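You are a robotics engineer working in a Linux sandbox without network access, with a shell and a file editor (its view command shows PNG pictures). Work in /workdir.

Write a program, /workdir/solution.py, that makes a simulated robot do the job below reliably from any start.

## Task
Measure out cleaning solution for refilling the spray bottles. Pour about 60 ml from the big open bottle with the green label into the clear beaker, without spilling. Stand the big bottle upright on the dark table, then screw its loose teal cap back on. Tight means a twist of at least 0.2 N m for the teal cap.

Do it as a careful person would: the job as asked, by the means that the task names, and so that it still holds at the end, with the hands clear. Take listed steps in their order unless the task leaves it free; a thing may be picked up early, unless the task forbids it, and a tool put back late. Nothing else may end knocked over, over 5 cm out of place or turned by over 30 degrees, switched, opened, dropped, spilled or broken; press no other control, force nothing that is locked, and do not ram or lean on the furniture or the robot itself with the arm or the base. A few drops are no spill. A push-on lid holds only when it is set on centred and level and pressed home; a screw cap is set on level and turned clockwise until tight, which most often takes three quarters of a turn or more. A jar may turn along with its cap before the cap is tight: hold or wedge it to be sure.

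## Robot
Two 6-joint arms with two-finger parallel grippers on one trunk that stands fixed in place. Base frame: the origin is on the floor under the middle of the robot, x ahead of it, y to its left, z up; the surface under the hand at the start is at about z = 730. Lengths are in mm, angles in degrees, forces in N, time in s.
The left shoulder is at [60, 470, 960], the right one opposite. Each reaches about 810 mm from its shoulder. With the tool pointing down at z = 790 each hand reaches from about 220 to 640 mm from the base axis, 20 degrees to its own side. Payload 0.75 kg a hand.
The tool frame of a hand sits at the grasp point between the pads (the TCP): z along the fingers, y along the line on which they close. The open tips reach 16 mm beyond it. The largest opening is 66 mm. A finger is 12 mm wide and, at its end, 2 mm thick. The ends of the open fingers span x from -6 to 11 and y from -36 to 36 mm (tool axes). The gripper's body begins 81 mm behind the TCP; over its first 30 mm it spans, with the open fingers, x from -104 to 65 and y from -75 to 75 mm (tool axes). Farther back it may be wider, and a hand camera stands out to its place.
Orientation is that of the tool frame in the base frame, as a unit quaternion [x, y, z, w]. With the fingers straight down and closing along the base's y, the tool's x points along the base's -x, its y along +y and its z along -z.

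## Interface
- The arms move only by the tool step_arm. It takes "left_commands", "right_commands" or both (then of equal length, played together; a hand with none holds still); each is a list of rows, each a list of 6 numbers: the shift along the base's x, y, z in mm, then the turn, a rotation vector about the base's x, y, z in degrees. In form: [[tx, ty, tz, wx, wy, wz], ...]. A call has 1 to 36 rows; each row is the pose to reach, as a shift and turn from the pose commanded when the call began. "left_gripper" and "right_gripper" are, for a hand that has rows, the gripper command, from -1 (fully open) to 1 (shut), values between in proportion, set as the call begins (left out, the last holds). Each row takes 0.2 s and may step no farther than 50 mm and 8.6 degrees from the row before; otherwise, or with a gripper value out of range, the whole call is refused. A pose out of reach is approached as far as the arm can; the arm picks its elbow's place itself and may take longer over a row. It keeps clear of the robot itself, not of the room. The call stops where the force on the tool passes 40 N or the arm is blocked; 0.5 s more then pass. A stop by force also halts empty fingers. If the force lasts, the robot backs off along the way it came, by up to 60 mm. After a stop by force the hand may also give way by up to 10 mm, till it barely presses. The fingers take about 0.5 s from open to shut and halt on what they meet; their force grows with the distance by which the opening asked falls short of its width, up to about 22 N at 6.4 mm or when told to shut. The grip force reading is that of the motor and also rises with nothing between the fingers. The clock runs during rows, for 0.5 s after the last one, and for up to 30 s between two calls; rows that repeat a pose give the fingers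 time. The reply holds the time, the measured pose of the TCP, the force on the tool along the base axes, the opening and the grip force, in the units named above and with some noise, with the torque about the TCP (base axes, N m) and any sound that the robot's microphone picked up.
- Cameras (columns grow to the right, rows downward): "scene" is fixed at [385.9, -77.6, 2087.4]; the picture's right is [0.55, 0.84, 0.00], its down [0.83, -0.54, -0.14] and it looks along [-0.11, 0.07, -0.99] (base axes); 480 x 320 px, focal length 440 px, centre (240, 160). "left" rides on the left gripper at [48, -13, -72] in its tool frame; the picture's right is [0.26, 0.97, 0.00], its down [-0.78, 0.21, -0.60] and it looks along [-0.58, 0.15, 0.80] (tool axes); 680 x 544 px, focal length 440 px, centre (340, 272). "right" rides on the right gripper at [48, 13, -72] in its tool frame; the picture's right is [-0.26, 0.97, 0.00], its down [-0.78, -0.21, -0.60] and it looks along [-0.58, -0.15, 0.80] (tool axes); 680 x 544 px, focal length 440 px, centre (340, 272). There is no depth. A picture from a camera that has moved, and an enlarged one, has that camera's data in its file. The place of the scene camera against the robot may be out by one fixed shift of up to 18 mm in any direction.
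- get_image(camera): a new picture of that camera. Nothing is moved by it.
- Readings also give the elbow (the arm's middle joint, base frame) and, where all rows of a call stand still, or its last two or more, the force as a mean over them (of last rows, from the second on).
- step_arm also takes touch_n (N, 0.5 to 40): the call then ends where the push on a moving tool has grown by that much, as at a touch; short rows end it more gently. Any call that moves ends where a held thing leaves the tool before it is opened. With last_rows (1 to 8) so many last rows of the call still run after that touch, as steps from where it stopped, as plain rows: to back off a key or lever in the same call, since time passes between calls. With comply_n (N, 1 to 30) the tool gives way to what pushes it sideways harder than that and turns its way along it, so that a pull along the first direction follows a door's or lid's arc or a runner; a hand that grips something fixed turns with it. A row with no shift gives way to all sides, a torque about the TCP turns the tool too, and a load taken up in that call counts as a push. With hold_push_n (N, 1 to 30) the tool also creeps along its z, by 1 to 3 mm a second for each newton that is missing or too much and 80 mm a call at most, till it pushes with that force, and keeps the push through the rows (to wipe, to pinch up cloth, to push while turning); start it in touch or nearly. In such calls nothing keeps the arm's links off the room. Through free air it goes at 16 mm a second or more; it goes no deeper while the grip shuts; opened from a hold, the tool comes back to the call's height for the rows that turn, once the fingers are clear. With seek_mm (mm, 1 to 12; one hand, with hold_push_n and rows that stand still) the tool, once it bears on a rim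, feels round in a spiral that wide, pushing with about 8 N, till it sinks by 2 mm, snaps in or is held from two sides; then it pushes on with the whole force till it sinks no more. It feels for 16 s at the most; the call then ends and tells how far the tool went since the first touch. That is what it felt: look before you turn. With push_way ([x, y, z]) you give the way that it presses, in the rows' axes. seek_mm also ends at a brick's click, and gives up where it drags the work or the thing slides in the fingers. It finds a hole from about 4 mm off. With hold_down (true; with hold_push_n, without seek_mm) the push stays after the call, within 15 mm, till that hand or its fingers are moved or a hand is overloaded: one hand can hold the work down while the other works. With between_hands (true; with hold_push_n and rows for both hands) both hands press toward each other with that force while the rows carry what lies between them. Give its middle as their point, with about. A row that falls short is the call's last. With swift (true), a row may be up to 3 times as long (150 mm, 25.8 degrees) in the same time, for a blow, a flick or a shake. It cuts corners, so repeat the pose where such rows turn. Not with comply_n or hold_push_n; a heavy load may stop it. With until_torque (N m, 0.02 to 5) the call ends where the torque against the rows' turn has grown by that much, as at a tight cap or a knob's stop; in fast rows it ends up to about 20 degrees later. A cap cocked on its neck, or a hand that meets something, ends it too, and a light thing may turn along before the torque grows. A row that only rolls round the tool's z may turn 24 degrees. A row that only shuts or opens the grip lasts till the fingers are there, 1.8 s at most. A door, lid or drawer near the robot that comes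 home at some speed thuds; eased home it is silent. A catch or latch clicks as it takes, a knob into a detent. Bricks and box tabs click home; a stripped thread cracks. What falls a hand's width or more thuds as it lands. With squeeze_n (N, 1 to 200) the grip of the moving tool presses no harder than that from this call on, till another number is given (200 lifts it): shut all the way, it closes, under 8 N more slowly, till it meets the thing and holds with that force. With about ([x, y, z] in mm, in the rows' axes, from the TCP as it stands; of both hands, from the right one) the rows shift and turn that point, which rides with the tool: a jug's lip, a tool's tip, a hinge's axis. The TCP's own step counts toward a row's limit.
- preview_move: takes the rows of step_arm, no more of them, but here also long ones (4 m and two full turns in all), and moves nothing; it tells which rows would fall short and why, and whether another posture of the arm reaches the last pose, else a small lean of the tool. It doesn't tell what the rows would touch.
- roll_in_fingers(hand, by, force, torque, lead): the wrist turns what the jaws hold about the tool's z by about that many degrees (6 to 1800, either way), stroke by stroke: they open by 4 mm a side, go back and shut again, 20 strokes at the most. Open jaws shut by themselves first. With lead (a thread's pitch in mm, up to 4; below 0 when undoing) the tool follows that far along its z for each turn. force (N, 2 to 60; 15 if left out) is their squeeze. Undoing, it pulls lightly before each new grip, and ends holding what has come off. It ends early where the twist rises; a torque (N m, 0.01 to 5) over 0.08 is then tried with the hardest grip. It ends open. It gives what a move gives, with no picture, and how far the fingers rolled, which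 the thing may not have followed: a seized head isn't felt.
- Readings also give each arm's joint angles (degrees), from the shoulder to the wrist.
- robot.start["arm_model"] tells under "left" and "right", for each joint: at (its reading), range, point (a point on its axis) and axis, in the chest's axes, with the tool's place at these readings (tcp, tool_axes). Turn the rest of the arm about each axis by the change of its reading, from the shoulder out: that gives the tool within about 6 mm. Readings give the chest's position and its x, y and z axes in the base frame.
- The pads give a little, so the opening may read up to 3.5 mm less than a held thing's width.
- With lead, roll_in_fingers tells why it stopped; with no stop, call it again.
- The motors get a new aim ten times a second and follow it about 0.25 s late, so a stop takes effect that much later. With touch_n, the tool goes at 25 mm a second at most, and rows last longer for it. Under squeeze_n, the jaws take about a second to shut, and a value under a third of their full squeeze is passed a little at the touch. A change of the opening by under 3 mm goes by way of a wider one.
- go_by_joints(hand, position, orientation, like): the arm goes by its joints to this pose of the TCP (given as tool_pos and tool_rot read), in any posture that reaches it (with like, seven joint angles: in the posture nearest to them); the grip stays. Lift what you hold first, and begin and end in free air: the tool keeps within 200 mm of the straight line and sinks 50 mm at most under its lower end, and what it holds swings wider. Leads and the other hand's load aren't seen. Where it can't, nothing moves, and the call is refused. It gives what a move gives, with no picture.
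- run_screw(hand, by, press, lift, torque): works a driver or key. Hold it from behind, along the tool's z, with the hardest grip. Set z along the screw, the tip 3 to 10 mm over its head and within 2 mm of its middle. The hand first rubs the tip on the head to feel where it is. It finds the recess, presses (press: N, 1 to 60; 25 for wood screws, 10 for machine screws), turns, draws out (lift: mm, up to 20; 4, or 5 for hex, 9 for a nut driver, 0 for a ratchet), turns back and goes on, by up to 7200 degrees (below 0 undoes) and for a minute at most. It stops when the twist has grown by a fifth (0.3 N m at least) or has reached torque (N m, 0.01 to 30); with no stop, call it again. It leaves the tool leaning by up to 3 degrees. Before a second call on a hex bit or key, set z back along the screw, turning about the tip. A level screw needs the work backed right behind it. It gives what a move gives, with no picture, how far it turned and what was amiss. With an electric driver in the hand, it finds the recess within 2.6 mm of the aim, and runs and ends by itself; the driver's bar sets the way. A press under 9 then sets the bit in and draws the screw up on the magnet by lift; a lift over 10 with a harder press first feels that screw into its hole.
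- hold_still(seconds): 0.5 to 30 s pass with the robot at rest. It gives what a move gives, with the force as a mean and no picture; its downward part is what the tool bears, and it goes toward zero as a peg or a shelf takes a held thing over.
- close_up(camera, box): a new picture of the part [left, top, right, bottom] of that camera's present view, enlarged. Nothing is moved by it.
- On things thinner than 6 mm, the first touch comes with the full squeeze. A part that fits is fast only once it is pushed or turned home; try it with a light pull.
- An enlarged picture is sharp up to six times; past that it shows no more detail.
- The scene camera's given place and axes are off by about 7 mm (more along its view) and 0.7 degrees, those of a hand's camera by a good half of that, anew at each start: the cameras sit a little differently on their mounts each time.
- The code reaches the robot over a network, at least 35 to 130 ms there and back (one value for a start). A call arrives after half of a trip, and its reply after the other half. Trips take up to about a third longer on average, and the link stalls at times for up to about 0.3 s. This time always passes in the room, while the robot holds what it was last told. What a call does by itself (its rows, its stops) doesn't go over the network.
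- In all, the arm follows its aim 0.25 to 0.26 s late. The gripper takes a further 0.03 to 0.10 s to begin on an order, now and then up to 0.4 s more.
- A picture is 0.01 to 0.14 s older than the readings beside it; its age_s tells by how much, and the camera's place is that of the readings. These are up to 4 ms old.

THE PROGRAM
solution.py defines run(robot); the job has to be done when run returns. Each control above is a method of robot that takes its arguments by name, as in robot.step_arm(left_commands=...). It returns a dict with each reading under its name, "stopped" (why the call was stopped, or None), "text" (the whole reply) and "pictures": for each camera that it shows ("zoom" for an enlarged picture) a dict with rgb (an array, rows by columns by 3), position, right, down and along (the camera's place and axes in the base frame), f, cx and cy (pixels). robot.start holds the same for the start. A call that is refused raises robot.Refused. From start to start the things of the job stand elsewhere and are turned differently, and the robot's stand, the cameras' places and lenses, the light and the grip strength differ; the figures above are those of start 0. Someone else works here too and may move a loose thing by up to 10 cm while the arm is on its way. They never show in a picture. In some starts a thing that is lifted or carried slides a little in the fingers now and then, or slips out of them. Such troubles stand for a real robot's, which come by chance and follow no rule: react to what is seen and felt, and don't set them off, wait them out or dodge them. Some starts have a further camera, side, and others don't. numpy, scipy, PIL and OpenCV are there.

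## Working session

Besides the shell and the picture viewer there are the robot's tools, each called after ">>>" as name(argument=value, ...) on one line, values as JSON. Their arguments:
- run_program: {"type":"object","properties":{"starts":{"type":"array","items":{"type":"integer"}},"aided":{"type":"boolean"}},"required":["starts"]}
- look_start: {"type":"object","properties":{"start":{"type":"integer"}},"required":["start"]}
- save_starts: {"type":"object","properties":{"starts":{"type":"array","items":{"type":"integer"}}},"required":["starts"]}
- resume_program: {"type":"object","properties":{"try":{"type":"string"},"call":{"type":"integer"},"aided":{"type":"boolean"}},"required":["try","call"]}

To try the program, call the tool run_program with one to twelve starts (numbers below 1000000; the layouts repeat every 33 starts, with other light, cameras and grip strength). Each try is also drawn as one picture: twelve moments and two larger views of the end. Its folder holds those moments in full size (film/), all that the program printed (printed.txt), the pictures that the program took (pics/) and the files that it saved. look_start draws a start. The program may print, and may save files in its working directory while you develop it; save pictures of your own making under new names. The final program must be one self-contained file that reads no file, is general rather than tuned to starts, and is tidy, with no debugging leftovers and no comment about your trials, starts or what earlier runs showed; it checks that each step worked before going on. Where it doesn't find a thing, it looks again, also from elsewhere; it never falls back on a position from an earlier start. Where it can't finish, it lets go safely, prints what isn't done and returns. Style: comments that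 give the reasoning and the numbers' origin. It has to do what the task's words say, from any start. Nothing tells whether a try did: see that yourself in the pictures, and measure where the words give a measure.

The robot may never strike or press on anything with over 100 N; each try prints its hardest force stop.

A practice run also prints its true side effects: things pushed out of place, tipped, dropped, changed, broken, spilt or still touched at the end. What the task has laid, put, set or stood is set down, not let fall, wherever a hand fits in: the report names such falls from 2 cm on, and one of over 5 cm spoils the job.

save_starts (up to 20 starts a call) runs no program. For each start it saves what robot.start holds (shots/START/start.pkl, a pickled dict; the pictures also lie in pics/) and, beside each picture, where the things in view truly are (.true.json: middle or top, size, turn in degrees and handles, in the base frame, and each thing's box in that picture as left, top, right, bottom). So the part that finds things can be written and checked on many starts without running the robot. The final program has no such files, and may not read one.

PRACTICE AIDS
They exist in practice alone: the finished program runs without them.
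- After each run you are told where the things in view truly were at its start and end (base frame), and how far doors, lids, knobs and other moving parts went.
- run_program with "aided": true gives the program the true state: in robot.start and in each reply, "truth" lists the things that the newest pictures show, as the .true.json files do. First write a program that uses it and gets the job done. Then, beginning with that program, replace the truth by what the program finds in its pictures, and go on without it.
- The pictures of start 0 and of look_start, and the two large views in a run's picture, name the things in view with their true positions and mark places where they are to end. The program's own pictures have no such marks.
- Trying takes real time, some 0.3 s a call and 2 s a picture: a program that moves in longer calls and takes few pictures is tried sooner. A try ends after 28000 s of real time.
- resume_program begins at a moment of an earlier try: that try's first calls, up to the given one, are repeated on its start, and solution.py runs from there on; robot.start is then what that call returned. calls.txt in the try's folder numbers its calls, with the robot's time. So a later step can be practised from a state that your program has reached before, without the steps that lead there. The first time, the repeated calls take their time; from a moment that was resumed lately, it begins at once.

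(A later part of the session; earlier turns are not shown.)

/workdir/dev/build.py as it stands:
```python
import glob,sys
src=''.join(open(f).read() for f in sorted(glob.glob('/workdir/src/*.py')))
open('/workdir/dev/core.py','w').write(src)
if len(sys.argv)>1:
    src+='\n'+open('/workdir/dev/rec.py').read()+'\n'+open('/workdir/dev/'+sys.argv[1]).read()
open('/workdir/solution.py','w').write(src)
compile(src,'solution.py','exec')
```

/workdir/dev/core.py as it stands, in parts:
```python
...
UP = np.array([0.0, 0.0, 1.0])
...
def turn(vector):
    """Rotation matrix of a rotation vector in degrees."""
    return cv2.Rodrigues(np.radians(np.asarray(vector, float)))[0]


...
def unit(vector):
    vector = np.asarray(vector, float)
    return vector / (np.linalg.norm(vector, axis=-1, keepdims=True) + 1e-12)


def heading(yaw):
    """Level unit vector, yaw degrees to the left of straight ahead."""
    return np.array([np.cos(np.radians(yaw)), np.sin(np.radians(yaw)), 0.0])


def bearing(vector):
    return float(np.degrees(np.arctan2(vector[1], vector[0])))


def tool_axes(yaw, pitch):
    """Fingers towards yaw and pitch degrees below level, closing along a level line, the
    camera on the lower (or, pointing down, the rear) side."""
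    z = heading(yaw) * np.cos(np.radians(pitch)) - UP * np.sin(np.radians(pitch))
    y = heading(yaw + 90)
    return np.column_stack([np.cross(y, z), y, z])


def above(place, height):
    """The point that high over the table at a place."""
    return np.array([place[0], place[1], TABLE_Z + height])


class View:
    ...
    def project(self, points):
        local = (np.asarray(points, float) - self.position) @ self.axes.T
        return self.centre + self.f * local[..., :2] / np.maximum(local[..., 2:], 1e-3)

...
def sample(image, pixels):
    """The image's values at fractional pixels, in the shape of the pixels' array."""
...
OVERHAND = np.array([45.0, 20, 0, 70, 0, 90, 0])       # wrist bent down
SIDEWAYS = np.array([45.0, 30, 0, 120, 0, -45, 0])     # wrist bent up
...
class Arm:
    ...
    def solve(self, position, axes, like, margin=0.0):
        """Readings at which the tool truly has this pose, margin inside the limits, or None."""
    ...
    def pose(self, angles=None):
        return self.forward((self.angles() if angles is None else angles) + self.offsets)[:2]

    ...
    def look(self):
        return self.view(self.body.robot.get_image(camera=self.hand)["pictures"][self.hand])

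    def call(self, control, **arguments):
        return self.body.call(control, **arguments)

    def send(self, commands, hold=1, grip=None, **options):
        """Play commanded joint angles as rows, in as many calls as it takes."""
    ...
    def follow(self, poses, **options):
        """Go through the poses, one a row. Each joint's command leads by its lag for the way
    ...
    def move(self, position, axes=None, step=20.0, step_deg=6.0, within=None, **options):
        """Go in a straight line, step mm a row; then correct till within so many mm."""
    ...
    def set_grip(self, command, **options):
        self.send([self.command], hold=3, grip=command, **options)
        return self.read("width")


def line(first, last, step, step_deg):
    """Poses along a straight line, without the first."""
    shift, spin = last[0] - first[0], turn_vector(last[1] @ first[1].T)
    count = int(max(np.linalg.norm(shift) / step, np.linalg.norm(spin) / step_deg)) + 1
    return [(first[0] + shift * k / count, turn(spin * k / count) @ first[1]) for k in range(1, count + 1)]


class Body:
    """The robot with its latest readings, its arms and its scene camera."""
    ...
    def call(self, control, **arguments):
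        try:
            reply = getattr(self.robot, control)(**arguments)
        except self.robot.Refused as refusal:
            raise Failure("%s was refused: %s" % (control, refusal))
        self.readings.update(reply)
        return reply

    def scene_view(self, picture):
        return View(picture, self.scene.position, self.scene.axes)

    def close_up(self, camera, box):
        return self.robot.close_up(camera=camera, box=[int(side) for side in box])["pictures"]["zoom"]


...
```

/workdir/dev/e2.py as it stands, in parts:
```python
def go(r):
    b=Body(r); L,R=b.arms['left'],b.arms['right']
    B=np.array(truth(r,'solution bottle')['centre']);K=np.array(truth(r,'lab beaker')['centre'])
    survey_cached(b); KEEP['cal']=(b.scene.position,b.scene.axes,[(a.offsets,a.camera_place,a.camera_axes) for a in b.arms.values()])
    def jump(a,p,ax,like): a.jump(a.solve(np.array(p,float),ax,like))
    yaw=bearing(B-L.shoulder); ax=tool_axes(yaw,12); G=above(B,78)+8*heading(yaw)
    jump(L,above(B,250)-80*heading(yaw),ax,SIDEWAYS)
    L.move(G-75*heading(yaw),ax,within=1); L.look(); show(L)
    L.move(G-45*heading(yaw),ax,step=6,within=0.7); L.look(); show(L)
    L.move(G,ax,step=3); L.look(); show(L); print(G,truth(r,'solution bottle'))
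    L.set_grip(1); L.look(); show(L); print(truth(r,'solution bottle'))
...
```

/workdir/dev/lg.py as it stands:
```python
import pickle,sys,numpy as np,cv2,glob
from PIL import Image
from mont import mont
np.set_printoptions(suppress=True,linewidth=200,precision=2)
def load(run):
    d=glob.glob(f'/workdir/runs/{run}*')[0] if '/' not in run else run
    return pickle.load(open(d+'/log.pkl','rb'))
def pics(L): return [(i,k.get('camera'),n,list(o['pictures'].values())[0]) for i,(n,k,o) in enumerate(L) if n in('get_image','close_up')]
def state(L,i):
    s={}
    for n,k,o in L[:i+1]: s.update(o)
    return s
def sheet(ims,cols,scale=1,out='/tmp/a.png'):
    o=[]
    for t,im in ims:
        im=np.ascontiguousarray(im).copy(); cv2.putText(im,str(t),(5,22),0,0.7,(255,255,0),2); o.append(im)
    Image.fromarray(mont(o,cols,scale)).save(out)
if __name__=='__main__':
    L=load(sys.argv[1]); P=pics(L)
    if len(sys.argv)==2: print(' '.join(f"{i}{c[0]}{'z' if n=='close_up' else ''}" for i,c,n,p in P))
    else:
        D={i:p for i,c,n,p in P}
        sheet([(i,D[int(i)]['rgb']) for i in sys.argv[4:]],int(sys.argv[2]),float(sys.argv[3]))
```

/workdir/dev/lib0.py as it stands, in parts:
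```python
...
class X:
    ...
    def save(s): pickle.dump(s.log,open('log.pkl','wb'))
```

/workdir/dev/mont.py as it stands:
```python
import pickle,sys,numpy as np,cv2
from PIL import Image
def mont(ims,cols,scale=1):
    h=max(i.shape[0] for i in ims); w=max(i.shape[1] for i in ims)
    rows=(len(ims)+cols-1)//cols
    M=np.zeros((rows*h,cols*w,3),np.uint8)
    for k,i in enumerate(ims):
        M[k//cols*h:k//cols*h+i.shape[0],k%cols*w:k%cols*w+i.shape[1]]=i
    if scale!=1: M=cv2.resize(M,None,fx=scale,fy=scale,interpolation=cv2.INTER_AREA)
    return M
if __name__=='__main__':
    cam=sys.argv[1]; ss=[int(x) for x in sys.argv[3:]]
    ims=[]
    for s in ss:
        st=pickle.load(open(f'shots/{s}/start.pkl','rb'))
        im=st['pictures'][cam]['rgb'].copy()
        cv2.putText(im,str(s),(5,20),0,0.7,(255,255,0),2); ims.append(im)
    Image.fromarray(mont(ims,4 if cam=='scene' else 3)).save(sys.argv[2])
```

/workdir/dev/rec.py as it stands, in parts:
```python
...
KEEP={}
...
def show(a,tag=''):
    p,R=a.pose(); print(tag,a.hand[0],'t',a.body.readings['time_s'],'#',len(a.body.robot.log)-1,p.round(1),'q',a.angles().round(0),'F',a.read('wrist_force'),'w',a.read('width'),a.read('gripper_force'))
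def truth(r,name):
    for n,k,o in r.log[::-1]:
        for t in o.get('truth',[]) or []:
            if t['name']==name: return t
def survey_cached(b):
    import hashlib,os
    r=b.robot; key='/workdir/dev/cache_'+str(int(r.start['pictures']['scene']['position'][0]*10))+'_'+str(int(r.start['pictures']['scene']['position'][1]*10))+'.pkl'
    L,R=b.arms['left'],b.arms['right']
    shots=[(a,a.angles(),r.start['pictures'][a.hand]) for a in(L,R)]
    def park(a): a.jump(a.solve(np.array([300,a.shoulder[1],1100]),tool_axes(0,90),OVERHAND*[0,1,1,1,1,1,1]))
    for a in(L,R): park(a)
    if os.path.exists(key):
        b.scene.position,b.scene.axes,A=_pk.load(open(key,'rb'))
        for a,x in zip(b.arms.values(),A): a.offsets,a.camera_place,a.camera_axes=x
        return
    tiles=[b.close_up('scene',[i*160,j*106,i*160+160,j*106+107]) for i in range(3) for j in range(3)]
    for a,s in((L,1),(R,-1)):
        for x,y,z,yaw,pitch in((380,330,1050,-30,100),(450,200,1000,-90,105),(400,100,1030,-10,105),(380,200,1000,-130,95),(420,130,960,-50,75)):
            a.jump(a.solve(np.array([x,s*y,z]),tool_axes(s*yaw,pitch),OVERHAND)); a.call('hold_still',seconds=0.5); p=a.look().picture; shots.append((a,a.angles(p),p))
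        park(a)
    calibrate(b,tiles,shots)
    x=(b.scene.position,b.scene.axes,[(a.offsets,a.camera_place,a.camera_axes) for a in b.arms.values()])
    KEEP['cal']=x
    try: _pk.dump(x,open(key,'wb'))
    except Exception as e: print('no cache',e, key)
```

View /workdir/runs/008_start22/film.png

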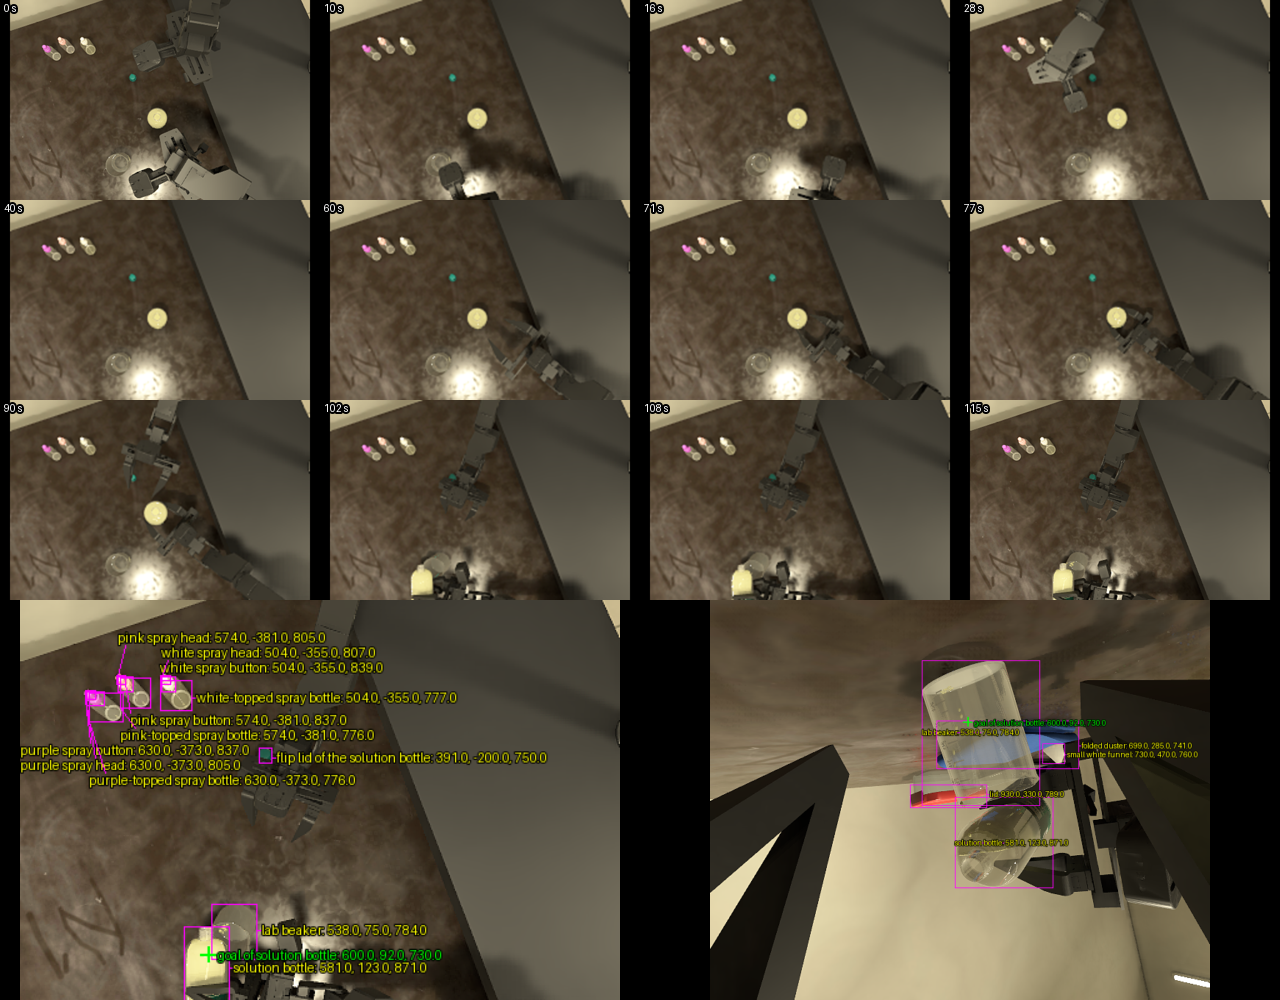

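```bash
cd /workdir; cat > dev/e3.py <<'E'
def go(r):
    b=Body(r); L,R=b.arms['left'],b.arms['right']
    B=np.array(truth(r,'solution bottle')['centre']);K=np.array(truth(r,'lab beaker')['centre'])
    survey_cached(b); KEEP['cal']=(b.scene.position,b.scene.axes,[(a.offsets,a.camera_place,a.camera_axes) for a in b.arms.values()])
    def jump(a,p,ax,like): a.jump(a.solve(np.array(p,float),ax,like))
    def top(p,half=40):
        u=b.scene.project(p); u=np.clip(u,[half*1.5,half],[480-half*1.5,320-half]); b.close_up('scene',[u[0]-half*1.5,u[1]-half,u[0]+half*1.5,u[1]+half])
    P=18
    yaw=bearing(B-L.shoulder); ax=tool_axes(yaw,P); G=above(B,63)+8*heading(yaw)
    jump(L,above(B,250)-80*heading(yaw),ax,SIDEWAYS)
    L.move(G-75*heading(yaw),ax,within=1.5); L.look(); show(L)
    L.move(G-45*heading(yaw),ax,step=6,within=1); L.look(); show(L); top(G)
    L.move(G,ax,step=3); L.look(); show(L); print(G,truth(r,'solution bottle'))
    L.set_grip(1); L.look(); show(L); print(truth(r,'solution bottle'))
    p,A=L.pose(); foot=A.T@(above(B,0)-p); axis=A.T@UP
    L.move(G+[0,0,130],ax,step=12); L.look()
    py=bearing(K-L.shoulder); A0=tool_axes(py,P)
    oy=bearing(K-R.shoulder); jump(R,above(K,150)-290*heading(oy),tool_axes(oy,50),OVERHAND); show(R); R.look()
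    def pour_pose(t,h):
        A=A0@turn([0,0,t]); a=A@axis; d=unit(-UP-a*(-UP@a))
        if t<5: d=A[:,1]*0
        lip=A@(foot+axis*155.5)+9.5*d
        return above(K,h)-8*heading(py-90)-lip,A
    for s in(1,-1): print(s,(A0@turn([0,0,s*60])@axis)@heading(py-90))
    L.move(*pour_pose(0,280),step=15); show(L)
    L.follow([pour_pose(t,np.interp(t,[0,30,50,70],[280,235,185,152])) for t in np.arange(3,72.1,3)]); show(L)
    def obs(tag):
        v=R.look(); u=v.project(above(K,75)); b.close_up('right',[u[0]-120,max(0,u[1]-96),u[0]+120,max(0,u[1]-96)+192]); show(L,tag); t=truth(r,'solution bottle'); print('   ',t['centre'],t['tilt'],round(np.degrees(np.arccos((L.pose()[1]@axis)[2])),1),[ (k,v) for k,v in truth(r,'lab beaker').items() if k not in('box','size','name')],repr(b.readings['text'][-150:]) if 'sound' in b.readings['text'] else '')
    obs('72'); L.look(); top(L.pose()[0])
    def roll(d,hold): 
        c=L.command.copy(); c[6]+=d; L.send([c],hold=hold)
    for t in np.arange(74,88.1,2):
        roll(-2,3); obs(str(t))
    L.look(); top(L.pose()[0])
    for k in range(4): L.call('hold_still',seconds=2); obs('wait')
    roll(8,0); roll(8,2); obs('back')
    L.follow([pour_pose(t,np.interp(t,[0,30,50,70],[280,235,185,152])) for t in np.arange(70,-1,-5)]); obs('back')
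    S=np.array([400,-60]); yaw=bearing(above(S,0)-L.shoulder); ax=tool_axes(yaw,P)
    L.move(above(S,125)-ax@foot,ax,step=15); L.move(above(S,15)-ax@foot,ax,step=15,within=1); show(L); L.look(); print(truth(r,'solution bottle'))
    for h in(8,4,0,-3,-6):
        L.move(above(S,h)-ax@foot,ax,step=3); L.look(); show(L,str(h)); print(truth(r,'solution bottle'))
    L.set_grip(-1); L.look(); show(L); print(truth(r,'solution bottle'))
    L.move(L.pose()[0]-60*heading(yaw),ax,step=4); L.look(); show(L); print(truth(r,'solution bottle'))
    obs('end')
E
python3 dev/build.py e3.py
```

```text
(no output)
```

>>> run_program(starts=[22], aided=true)

```text
start 22: the program ran to its end; ended at 92 s after 89 calls; force stops 0; side effects: none; picture: runs/009_start22/film.png
truly, at the start (base frame, mm): solution bottle middle [358.0, -26.0, 808.0], turned -93.0 degrees; lab beaker middle [527.0, 71.0, 777.0], turned 7.0 degrees; dark table top [600.0, 92.0, 730.0], turned 180.0 degrees; flip lid of the solution bottle middle [391.0, -200.0, 750.0], turned to -0.0 degrees (shut 0.0, open 150.0); teal cap middle [391.0, -200.0, 740.0], turned 180.0 degrees; white spray button middle [504.0, -355.0, 839.0], slid to -0.0 (shut 0.0, open 5.0); white spray head middle [504.0, -355.0, 807.0], turned 70.0 degrees
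truly, at the end (base frame, mm): solution bottle middle [395.0, -58.0, 808.0], turned -86.0 degrees; lab beaker middle [527.0, 71.0, 777.0], turned 7.0 degrees; dark table top [600.0, 92.0, 730.0], turned 180.0 degrees; flip lid of the solution bottle middle [391.0, -200.0, 750.0], turned to -0.0 degrees (shut 0.0, open 150.0); teal cap middle [391.0, -200.0, 740.0], turned 180.0 degrees; white spray button middle [504.0, -355.0, 839.0], slid to -0.0 (shut 0.0, open 5.0); white spray head middle [504.0, -355.0, 807.0], turned 70.0 degrees; white-topped spray bottle middle [504.0, -355.0, 777.0], turned 70.0 degrees; pink spray button middle [574.0, -381.0, 837.0], slid to -0.0 (shut 0.0, open 5.0); pink spray head middle [574.0, -381.0, 805.0], turned -140.0 degrees; pink-topped spray bottle middle [574.0, -381.0, 776.0], turned -140.0 degrees; purple spray button middle [630.0, -373.0, 837.0], slid to -0.0 (shut 0.0, open 5.0); purple spray head middle [630.0, -373.0, 805.0], turned -30.0 degrees; purple-topped spray bottle middle [630.0, -373.0, 776.0], turned -30.0 degrees
truly, parts that move: flip lid of the solution bottle turns from 0 (shut) to 150 (open) degrees: -0 at the start, -0 to -0 on the way, -0 at the end; white spray button slides from 0 (shut) to 5 (open) mm: -0 at the start, -0 to -0 on the way, -0 at the end; green spray button slides from 0 (shut) to 5 (open) mm: -0 at the start, -0 to -0 on the way, -0 at the end; dip tube of the green head turns from -32 (shut) to 32 (open) degrees: -0.1 at the start, -0.1 to -0.1 on the way, -0.1 at the end; pink spray button slides from 0 (shut) to 5 (open) mm: -0 at the start, -0 to -0 on the way, -0 at the end; dip tube of the white head turns from -32 (shut) to 32 (open) degrees: -0.1 at the start, -0.1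 to -0.1 on the way, -0.1 at the end; purple spray button slides from 0 (shut) to 5 (open) mm: -0 at the start, -0 to -0 on the way, -0 at the end; dip tube of the pink head turns from -32 (shut) to 32 (open) degrees: -0.1 at the start, -0.1 to -0.1 on the way, -0.1 at the end
0])] 
back l t 67.9 # 67 [539.2  71.8 914.6] q [ 41.  33.   0. 100.  -5. -26.  -1.] F [14.2, -10.6, -14.2] w 58.8 30.6
    [531.0, 72.0, 929.0] 0 0.7 [('centre', [527.0, 71.0, 777.0]), ('yaw', 7.0), ('tilt', 0), ('foot_top_z', [730.0, 825.0])] 
 l t 77.5 # 72 [404.9 -66.2 806.9] q [ 59.  50.   0.  94.  -3. -36.  -2.] F [9.9, -14.9, -17.5] w 57.9 27.7
{'name': 'solution bottle', 'centre': [394.0, -58.0, 819.0], 'size': [64.0, 64.0, 156.0], 'yaw': -97.0, 'tilt': 3, 'foot_top_z': [739.0, 899.0]}
8 l t 79.3 # 75 [404.3 -67.  800.2] q [ 59.  51.   0.  93.  -3. -36.  -3.] F [-7.8, 14.0, 8.9] w 57.9 27.4
{'name': 'solution bottle', 'centre': [393.0, -59.0, 812.0], 'size': [64.0, 64.0, 156.0], 'yaw': -97.0, 'tilt': 3, 'foot_top_z': [733.0, 892.0]}
4 l t 80.8 # 77 [405.8 -66.1 797.9] q [ 59.  51.   0.  93.  -3. -37.  -2.] F [-7.3, 10.3, 7.6] w 57.9 27.4
{'name': 'solution bottle', 'centre': [395.0, -58.0, 810.0], 'size': [64.0, 64.0, 156.0], 'yaw': -97.0, 'tilt': 3, 'foot_top_z': [730.0, 890.0]}
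0 l t 82.2 # 79 [406.7 -67.1 796.9] q [ 59.  52.   0.  93.  -2. -38.  -3.] F [-7.1, 14.9, 11.1] w 57.9 27.4
{'name': 'solution bottle', 'centre': [396.0, -59.0, 809.0], 'size': [64.0, 64.0, 156.0], 'yaw': -97.0, 'tilt': 3, 'foot_top_z': [729.0, 889.0]}
-3 l t 83.8 # 81 [406.8 -68.5 796.6] q [ 59.  52.   0.  92.  -3. -38.  -3.] F [-6.7, 12.7, 13.0] w 57.9 27.1
{'name': 'solution bottle', 'centre': [396.0, -61.0, 809.0], 'size': [64.0, 64.0, 156.0], 'yaw': -97.0, 'tilt': 2, 'foot_top_z': [730.0, 888.0]}
-6 l t 85.6 # 83 [408.1 -68.6 795.9] q [ 59.  52.   0.  92.  -2. -38.  -2.] F [-4.1, 9.5, 15.6] w 57.9 27.4
{'name': 'solution bottle', 'centre': [398.0, -62.0, 808.0], 'size': [64.0, 64.0, 156.0], 'yaw': -97.0, 'tilt': 1, 'foot_top_z': [730.0, 886.0]}
 l t 87.2 # 85 [403.5 -67.  781.6] q [ 59.  53.   0.  92.  -2. -38.  -3.] F [-1.8, 4.4, 5.2] w 66.2 0.0
{'name': 'solution bottle', 'centre': [399.0, -62.0, 808.0], 'size': [64.0, 64.0, 156.0], 'yaw': -97.0, 'tilt': 0, 'foot_top_z': [730.0, 885.0]}
 l t 91.2 # 87 [371.8 -19.1 788.3] q [ 59.  47.   0. 108.  -2. -48.  -3.] F [8.3, -12.2, -14.4] w 66.2 0.0
{'name': 'solution bottle', 'centre': [395.0, -58.0, 808.0], 'size': [64.0, 64.0, 156.0], 'yaw': -86.0, 'tilt': 0, 'foot_top_z': [730.0, 885.0]}
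end l t 91.2 # 89 [371.8 -19.1 788.3] q [ 59.  47.   0. 108.  -2. -48.  -3.] F [8.3, -12.2, -14.4] w 66.2 0.0
    [395.0, -58.0, 808.0] 0 0.4 [('centre', [527.0, 71.0, 777.0]), ('yaw', 7.0), ('tilt', 0), ('foot_top_z', [730.0, 825.0])]
```

```bash
cd /workdir; cut -c1-130 runs/009_start22/printed.txt | head -48; python3 dev/lg.py 009
```

```text
 l t 10.3 # 5 [323.5  31.  792.9] q [ 61.  42.   0. 123.  -2. -58.  -3.] F [-6.0, 8.1, 11.4] w 66.1 0.0
 l t 12.3 # 7 [338.8   6.2 793.1] q [ 60.  44.   0. 117.  -2. -53.  -3.] F [-6.7, 10.8, 9.0] w 66.1 0.0
 l t 16.7 # 10 [362.3 -32.1 792.3] q [ 60.  47.   0. 106.  -3. -46.  -3.] F [-7.0, 13.1, 8.2] w 66.1 0.1
[362.12 -32.86 793.  ] {'name': 'solution bottle', 'centre': [359.0, -29.0, 808.0], 'size': [64.0, 64.0, 156.0], 'yaw': -99.0, 'ti
 l t 18.5 # 12 [363.  -32.5 792.3] q [ 60.  47.   0. 106.  -2. -46.  -3.] F [-6.3, 12.7, 7.4] w 59.7 32.6
{'name': 'solution bottle', 'centre': [357.0, -30.0, 808.0], 'size': [64.0, 64.0, 156.0], 'yaw': -99.0, 'tilt': 0, 'foot_top_z': [
 r t 24.6 # 15 [ 341.2 -145.6  891.5] q [ 47.   5.   0. 130.   2.   6.   1.] F [3.4, 1.9, 8.1] w 66.1 0.1
1 0.8236904723405056
-1 -0.8229718095729764
 l t 28.7 # 17 [539.   73.6 916.3] q [ 41.  32.   0. 100.  -5. -26.  -0.] F [-13.3, 12.0, 4.2] w 59.7 33.6
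 l t 34.5 # 18 [608.7 122.4 857.6] q [ 30.  44.   0.  92. -26. -31. -58.] F [-6.0, 3.7, -10.3] w 59.2 30.8
72 l t 34.5 # 20 [608.7 122.4 857.6] q [ 30.  44.   0.  92. -26. -31. -58.] F [-6.0, 3.7, -10.3] w 59.2 30.8
    [590.0, 115.0, 864.0] 68 68.1 [('centre', [527.0, 71.0, 777.0]), ('yaw', 7.0), ('tilt', 0), ('foot_top_z', [730.0, 825.0])] 
74.0 l t 36.6 # 25 [609.3 122.4 859.3] q [ 30.  44.   0.  91. -26. -31. -60.] F [-3.4, 2.6, -8.5] w 59.2 30.7
    [591.0, 115.0, 865.0] 70 70.1 [('centre', [527.0, 71.0, 777.0]), ('yaw', 7.0), ('tilt', 0), ('foot_top_z', [730.0, 825.0])] 
76.0 l t 38.4 # 28 [609.4 122.4 859.4] q [ 30.  44.   0.  91. -26. -30. -62.] F [-0.1, -1.2, -11.3] w 59.2 30.8
    [591.0, 115.0, 865.0] 71 71.8 [('centre', [527.0, 71.0, 777.0]), ('yaw', 7.0), ('tilt', 0), ('foot_top_z', [730.0, 825.0])] 
78.0 l t 40.1 # 31 [610.2 122.6 860.6] q [ 30.  44.   0.  91. -25. -31. -64.] F [2.3, -1.2, -9.6] w 59.2 30.7
    [591.0, 115.0, 865.0] 73 73.9 [('centre', [527.0, 71.0, 777.0]), ('yaw', 7.0), ('tilt', 0), ('foot_top_z', [730.0, 825.0])] 
80.0 l t 41.9 # 34 [610.6 122.7 861.3] q [ 30.  44.   0.  91. -25. -30. -67.] F [5.6, -3.5, -10.3] w 59.2 30.8
    [592.0, 115.0, 865.0] 76 76.2 [('centre', [527.0, 71.0, 777.0]), ('yaw', 7.0), ('tilt', 0), ('foot_top_z', [730.0, 825.0])] 
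82.0 l t 43.7 # 37 [610.7 122.6 861.8] q [ 30.  44.   0.  91. -26. -30. -68.] F [6.0, -3.9, -9.5] w 59.2 31.0
    [591.0, 115.0, 865.0] 77 77.9 [('centre', [527.0, 71.0, 777.0]), ('yaw', 7.0), ('tilt', 0), ('foot_top_z', [730.0, 825.0])] 
84.0 l t 45.4 # 40 [610.7 122.3 863. ] q [ 30.  44.   0.  91. -26. -31. -70.] F [3.7, -2.4, -9.3] w 59.2 30.6
    [592.0, 115.0, 866.0] 79 79.5 [('centre', [527.0, 71.0, 777.0]), ('yaw', 7.0), ('tilt', 0), ('foot_top_z', [730.0, 825.0])] 
86.0 l t 47.2 # 43 [611.  122.3 863.5] q [ 30.  44.   0.  91. -26. -31. -72.] F [3.2, -1.6, -9.0] w 59.2 30.6
    [592.0, 115.0, 866.0] 81 81.6 [('centre', [527.0, 71.0, 777.0]), ('yaw', 7.0), ('tilt', 0), ('foot_top_z', [730.0, 825.0])] 
88.0 l t 49.1 # 46 [611.2 122.3 864.3] q [ 30.  44.   0.  91. -25. -31. -75.] F [1.9, -1.1, -8.0] w 59.2 30.9
    [592.0, 115.0, 867.0] 83 83.7 [('centre', [527.0, 71.0, 777.0]), ('yaw', 7.0), ('tilt', 0), ('foot_top_z', [730.0, 825.0])] 
wait l t 52.4 # 51 [611.8 122.2 865.6] q [ 30.  44.   0.  91. -25. -31. -75.] F [6.0, -3.5, -7.9] w 58.8 31.1
    [592.0, 115.0, 868.0] 83 83.8 [('centre', [527.0, 71.0, 777.0]), ('yaw', 7.0), ('tilt', 0), ('foot_top_z', [730.0, 825.0])] 
wait l t 55.3 # 54 [611.6 122.3 866.3] q [ 30.  44.   0.  91. -25. -31. -75.] F [5.8, -2.8, -8.0] w 58.8 30.8
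    [592.0, 115.0, 868.0] 83 83.8 [('centre', [527.0, 71.0, 777.0]), ('yaw', 7.0), ('tilt', 0), ('foot_top_z', [730.0, 825.0])] 
wait l t 58.3 # 57 [611.7 122.3 867.1] q [ 30.  44.   0.  91. -25. -31. -75.] F [5.2, -3.9, -7.4] w 58.8 30.8
    [592.0, 115.0, 869.0] 83 83.8 [('centre', [527.0, 71.0, 777.0]), ('yaw', 7.0), ('tilt', 0), ('foot_top_z', [730.0, 825.0])] 
wait l t 61.3 # 60 [612.  122.1 867.7] q [ 30.  44.   0.  91. -25. -31. -75.] F [4.6, -2.1, -7.4] w 58.8 30.7
    [592.0, 115.0, 870.0] 83 83.9 [('centre', [527.0, 71.0, 777.0]), ('yaw', 7.0), ('tilt', 0), ('foot_top_z', [730.0, 825.0])] 
back l t 63.7 # 64 [611.6 122.1 867.4] q [ 30.  44.   0.  91. -26. -30. -58.] F [-1.5, -0.2, -5.1] w 58.8 30.6
    [593.0, 114.0, 873.0] 68 69.0 [('centre', [527.0, 71.0, 777.0]), ('yaw', 7.0), ('tilt', 0), ('foot_top_z', [730.0, 825.0])] 
back l t 67.9 # 67 [539.2  71.8 914.6] q [ 41.  33.   0. 100.  -5. -26.  -1.] F [14.2, -10.6, -14.2] w 58.8 30.6
    [531.0, 72.0, 929.0] 0 0.7 [('centre', [527.0, 71.0, 777.0]), ('yaw', 7.0), ('tilt', 0), ('foot_top_z', [730.0, 825.0])] 
 l t 77.5 # 72 [404.9 -66.2 806.9] q [ 59.  50.   0.  94.  -3. -36.  -2.] F [9.9, -14.9, -17.5] w 57.9 27.7
{'name': 'solution bottle', 'centre': [394.0, -58.0, 819.0], 'size': [64.0, 64.0, 156.0], 'yaw': -97.0, 'tilt': 3, 'foot_top_z': [
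8 l t 79.3 # 75 [404.3 -67.  800.2] q [ 59.  51.   0.  93.  -3. -36.  -3.] F [-7.8, 14.0, 8.9] w 57.9 27.4
{'name': 'solution bottle', 'centre': [393.0, -59.0, 812.0], 'size': [64.0, 64.0, 156.0], 'yaw': -97.0, 'tilt': 3, 'foot_top_z': [
4 l t 80.8 # 77 [405.8 -66.1 797.9] q [ 59.  51.   0.  93.  -3. -37.  -2.] F [-7.3, 10.3, 7.6] w 57.9 27.4
{'name': 'solution bottle', 'centre': [395.0, -58.0, 810.0], 'size': [64.0, 64.0, 156.0], 'yaw': -97.0, 'tilt': 3, 'foot_top_z': [
0 l t 82.2 # 79 [406.7 -67.1 796.9] q [ 59.  52.   0.  93.  -2. -38.  -3.] F [-7.1, 14.9, 11.1] w 57.9 27.4
5l 7l 8sz 10l 12l 14l 16r 19r 20rz 21l 22sz 24r 25rz 27r 28rz 30r 31rz 33r 34rz 36r 37rz 39r 40rz 42r 43rz 45r 46rz 47l 48sz 50r 51rz 53r 54rz 56r 57rz 59r 60rz 63r 64rz 66r 67rz 73l 75l 77l 79l 81l 83l 85l 87l 88r 89rz
```

```bash
cd /workdir; python3 dev/lg.py 009 4 0.55 19 20 34 40 43 46 51 60 8 22 48 89
```

```text
(no output)
```

View /tmp/a.png

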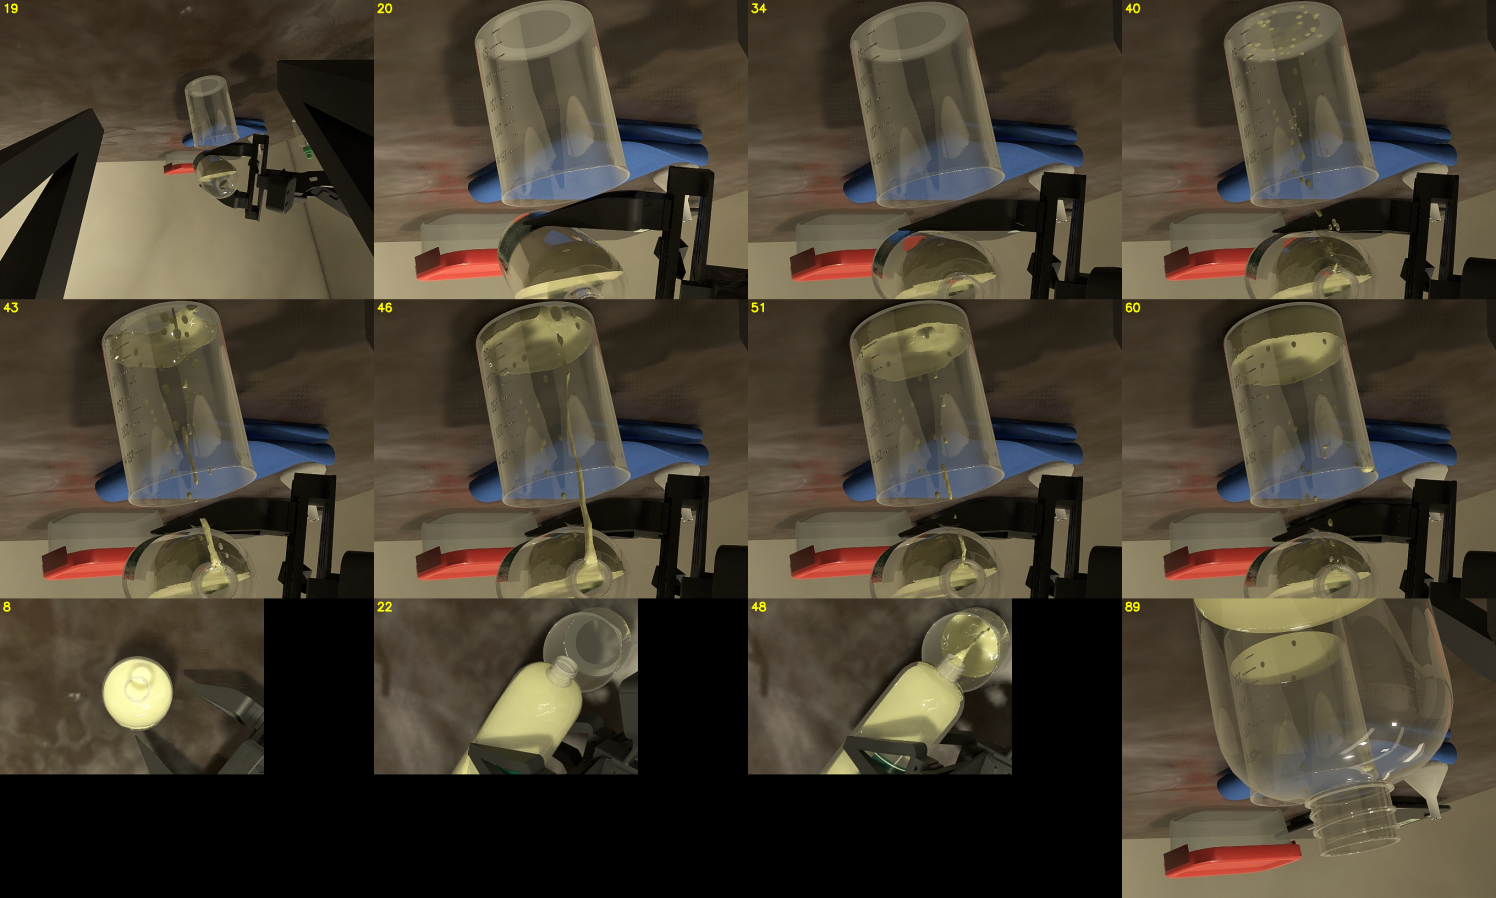

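```bash
cd /workdir; python3 - <<'E'
import sys; sys.path.insert(0,'dev')
from lg import *
L=load('009'); D={i:p for i,c,n,p in pics(L)}
sheet([(i,D[i]['rgb'][::-1,::-1]) for i in(46,67)]+[(i,D[i]['rgb']) for i in(14,47)],2,1.1)
print(D[67]['rgb'].shape,D[67]['f'],D[8]['rgb'].shape, D[67].keys(), D[67].get('age_s'))
for i in (44,45,46,47,49): print(L[i][0],L[i][2]['text'][:900],'\n')
E
```

```text
(544, 680, 3) 1245.1 (320, 480, 3) dict_keys(['position', 'right', 'down', 'along', 'f', 'cx', 'cy', 'age_s', 'rgb']) 0.02
step_arm time_s: 49.1
left_tool_pos: [597.7, 104.1, 864.1]
left_tool_rot: [0.745, 0.296, 0.249, 0.543]
left_wrist_force: [1.9, -1.1, -8.0]
left_mean force: [2.03, -0.86, -7.69]
left_torque: [0.26, 0.13, 0.03]
left_width: 59.2
left_gripper_force: 30.9
left_joint angles: [30.4, 44.0, 0.0, 91.2, -25.5, -30.7, -74.6]
left_elbow: [275.2, 344.8, 1132.2]
right_tool_pos: [342.7, -159.5, 883.2]
right_tool_rot: [-0.353, 0.876, 0.144, 0.296]
right_wrist_force: [-0.3, -1.1, 1.7]
right_mean force: [-0.51, -1.46, 2.85]
right_torque: [-0.03, 0.09, -0.01]
right_width: 66.1
right_gripper_force: 0.1
right_joint angles: [47.6, 5.0, 0.0, 130.5, 1.6, 6.1, 2.2]
right_elbow: [117.4, -407.6, 1255.0]
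left joints allow a turn about the tool's z of: [100.0, -250.0]
chest position: [-0.1, 0.1, 960.0]
chest axes: [[1.0, 0.0, -0.0001], [0.0, 1.0, 0.0], [0.0001, 0.0, 1.0]] 

get_image taken 

close_up 2.83 times; it has an f, cx and cy of its own 

get_image taken 

hold_still time_s: 52.4
left_tool_pos: [598.3, 103.9, 865.4]
left_tool_rot: [0.745, 0.296, 0.25, 0.544]
left_wrist_force: [6.0, -3.5, -7.9]
left_mean force: [4.15, -2.04, -7.49]
left_torque: [0.26, 0.14, 0.04]
left_width: 58.8
left_gripper_force: 31.1
left_joint angles: [30.4, 44.0, 0.0, 91.1, -25.4, -30.7, -74.7]
left_elbow: [275.8, 344.0, 1133.0]
right_tool_pos: [342.6, -159.5, 883.0]
right_tool_rot: [-0.353, 0.876, 0.144, 0.296]
right_wrist_force: [-0.7, -0.9, 2.8]
right_mean force: [-0.6, -1.49, 2.31]
right_torque: [-0.04, 0.03, -0.03]
right_width: 66.1
right_gripper_force: 0.1
right_joint angles: [47.6, 5.1, 0.0, 130.5, 1.6, 6.0, 2.2]
right_elbow: [117.4, -407.6, 1255.0]
chest position: [-0.1, 0.1, 960.0]
chest axes: [[1.0, 0.0, -0.0001], [0.0, 1.0, 0.0], [0.0001, 0.0, 1.0]] 
```

View /tmp/a.png

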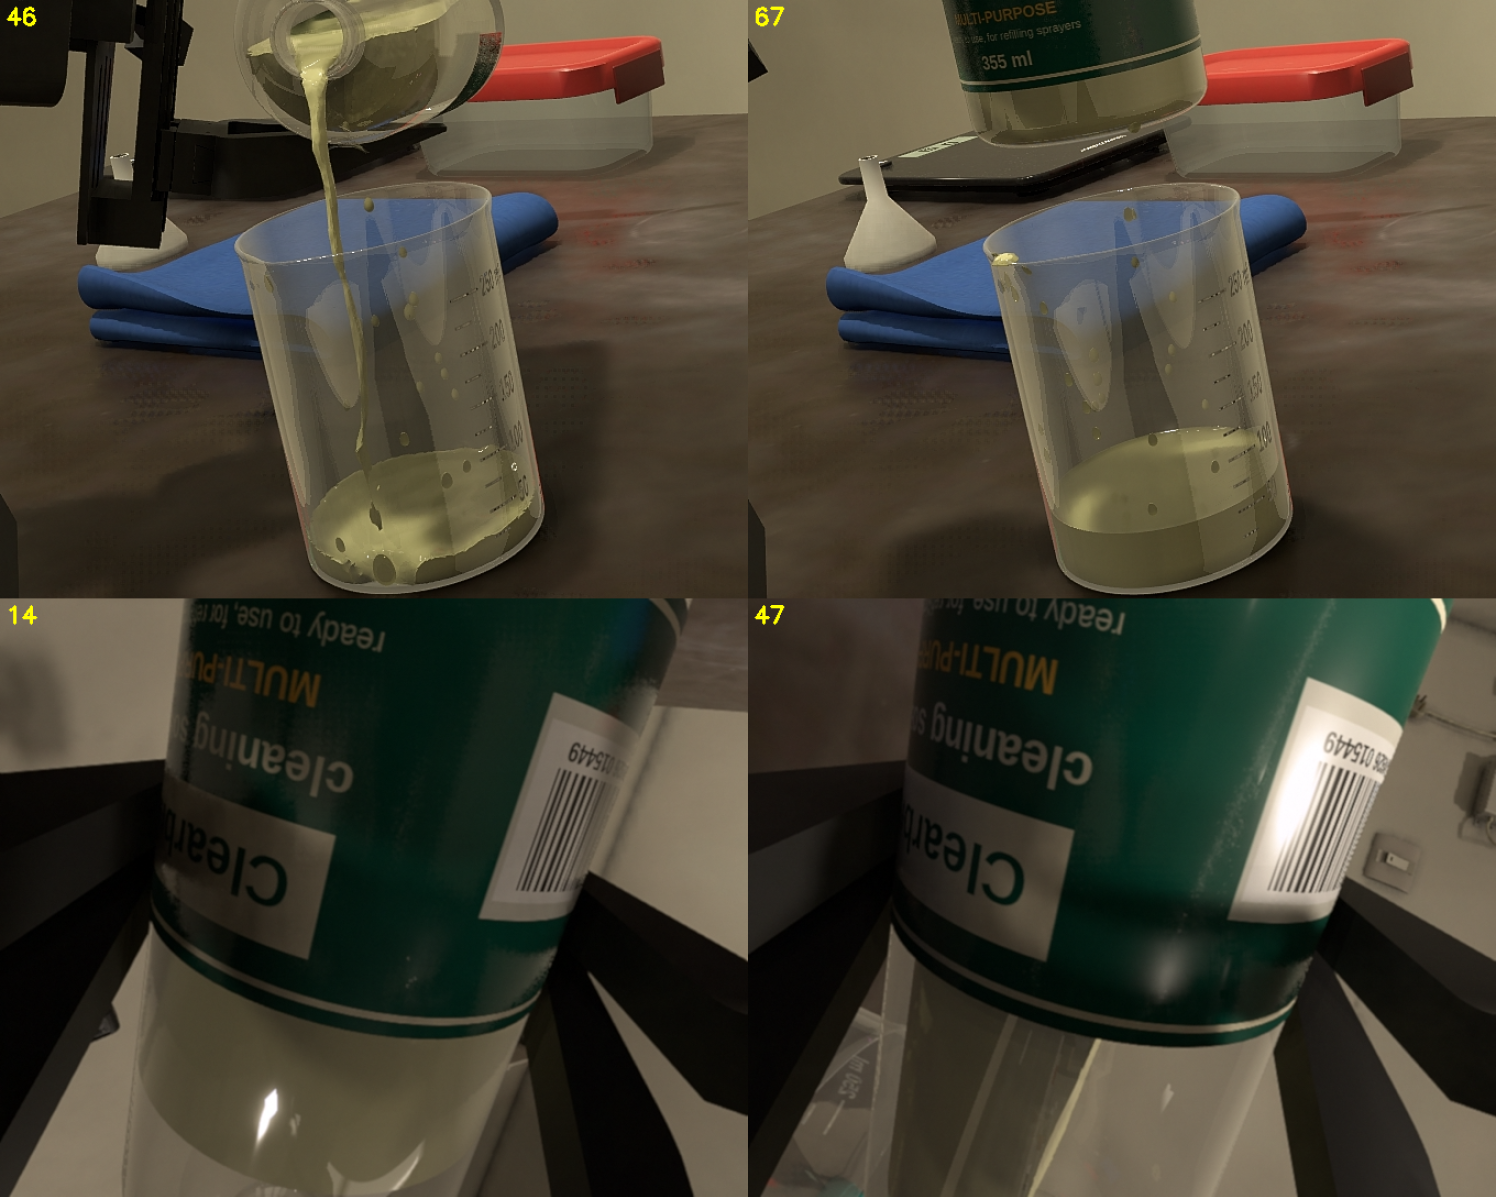

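```bash
cd /workdir
cat dev/cal.py; cat >> dev/lg.py <<'E'
def restore(run):
    """log, body, view(i) with the calibration that the run kept"""
    import core
    d=glob.glob(f'/workdir/runs/{run}*')[0]; L=load(d); K=pickle.load(open(d+'/keep.pkl','rb'))
    class R: start=L[0][2]
    b=core.Body(R)
    b.scene.position,b.scene.axes,A=K['cal']
    for a,x in zip(b.arms.values(),A): a.offsets,a.camera_place,a.camera_axes=x
    def view(i):
        b.readings=state(L,i); n,k,o=L[i]; p=list(o['pictures'].values())[0]
        return b.scene_view(p) if k['camera']=='scene' else b.arms[k['camera']].view(p)
    return L,b,view
E
cat > /tmp/t.py <<'E'
import sys; sys.path.insert(0,'/workdir/dev')
from lg import *; from core import *
L,b,view=restore('009')
v=view(67); K=np.array([527,71,730.]);
# unwrap the near wall
def unwrap(v,K,r,a0):
    az=np.radians(a0+np.arange(-90,90,0.25)); z=np.arange(100,-4,-0.125)
    P=K+np.stack(np.broadcast_arrays(r*np.cos(az)[None],r*np.sin(az)[None],z[:,None]),-1)
    im=np.ascontiguousarray(sample(v.rgb,v.project(P)))
    for h in range(0,100,10): cv2.line(im,(0,int((100-h)*8)),(30,int((100-h)*8)),(255,255,0),1); cv2.putText(im,str(h),(32,int((100-h)*8)),0,.4,(255,255,0))
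    return im
im=v.rgb.copy()
for K2,c in((K,(255,0,0)),(K-2*heading(7),(0,255,0))):
  for r,z in((34,0),(35.5,95)):
    for p in v.project(K2+[0,0,z]+r*np.array([heading(a) for a in range(0,360,6)])): cv2.circle(im,tuple(np.int32(p+.5)),1,c,-1)
v2=view(48); im2=cv2.resize(v2.rgb,None,fx=2,fy=2)
p,A=b.arms['left'].pose()
for x in range(-100,61,20):
  for z in range(-100,21,20):
    s=np.sign(A[2,1]); u=v2.project(p+A@[x,s*40,z])*2; cv2.circle(im2,tuple(np.int32(u)),3 if x==0 and z==0 else 1,(255,0,0),-1)
v3=view(8); im3=cv2.resize(v3.rgb,None,fx=2,fy=2); p,A=b.arms['left'].pose()
for y in range(-80,81,20):
  for z in range(-100,21,20):
    u=v3.project(p+A@[0,y,z])*2; cv2.circle(im3,tuple(np.int32(u)),3 if y==0 and z==0 else 1,(255,0,0),-1)
Image.fromarray(np.hstack([np.pad(im[::-1,::-1],((0,288),(0,0),(0,0))),unwrap(v,K-2*heading(7),34,bearing(v.position-K))])).save('/tmp/a.png')
Image.fromarray(np.hstack([im2,im3])).save('/tmp/b.png')
E
python3 /tmp/t.py
```

```text
from lg import *
from core import *
import time
def offline(L,n=None):
    class Fake: start=L[0][2]
    b=Body(Fake); tiles=[];shots=[]
    for h in HANDS: shots.append((b.arms[h],b.arms[h].angles(),Fake.start['pictures'][h]))
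    for i,c,k,p in pics(L):
        if c=='scene' and k=='close_up' and len(shots)==2: tiles.append(p)
        elif c in HANDS and k=='get_image':
            b.readings=state(L,i); a=b.arms[c]
            if a.angles()[5]>0 and a.read('width')>65 and a.pose()[0][2]>900: shots.append((a,a.angles(p),p))
    b.readings=dict(Fake.start)
    return b,tiles,shots
if __name__=='__main__':
    L=load(sys.argv[1]); b,tiles,shots=offline(L); t=time.time()
    e,m,r=calibrate(b,tiles,shots); print(time.time()-t); print(e[:6],e[6:18],e[18:],sep='\n'); print([len(x[0]) for x in m])
    for (a,q,p),(u,s) in zip(shots,m):
        if len(u): d=a.view(p,q).project(b.scene.on_plane(s,730))-u; print(a.hand[0],d.mean(0),d.std(0),end=' | ')
    print([a.camera_place for a in b.arms.values()])
    pickle.dump((b.scene.position,b.scene.axes,[(a.offsets,a.camera_place,a.camera_axes) for a in b.arms.values()]),open(f'/tmp/cal{sys.argv[1]}.pkl','wb'))
def restore(run):
    L=load(run)
    class Fake: start=L[0][2]
    b=Body(Fake); b.scene.position,b.scene.axes,A=pickle.load(open(f'/tmp/cal{run}.pkl','rb'))
    for a,x in zip(b.arms.values(),A): a.offsets,a.camera_place,a.camera_axes=x
    def view(i):
        b.readings=state(L,i); n,k,o=L[i]; p=list(o['pictures'].values())[0]
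        return b.scene_view(p) if k['camera']=='scene' else b.arms[k['camera']].view(p)
    return L,b,view
```

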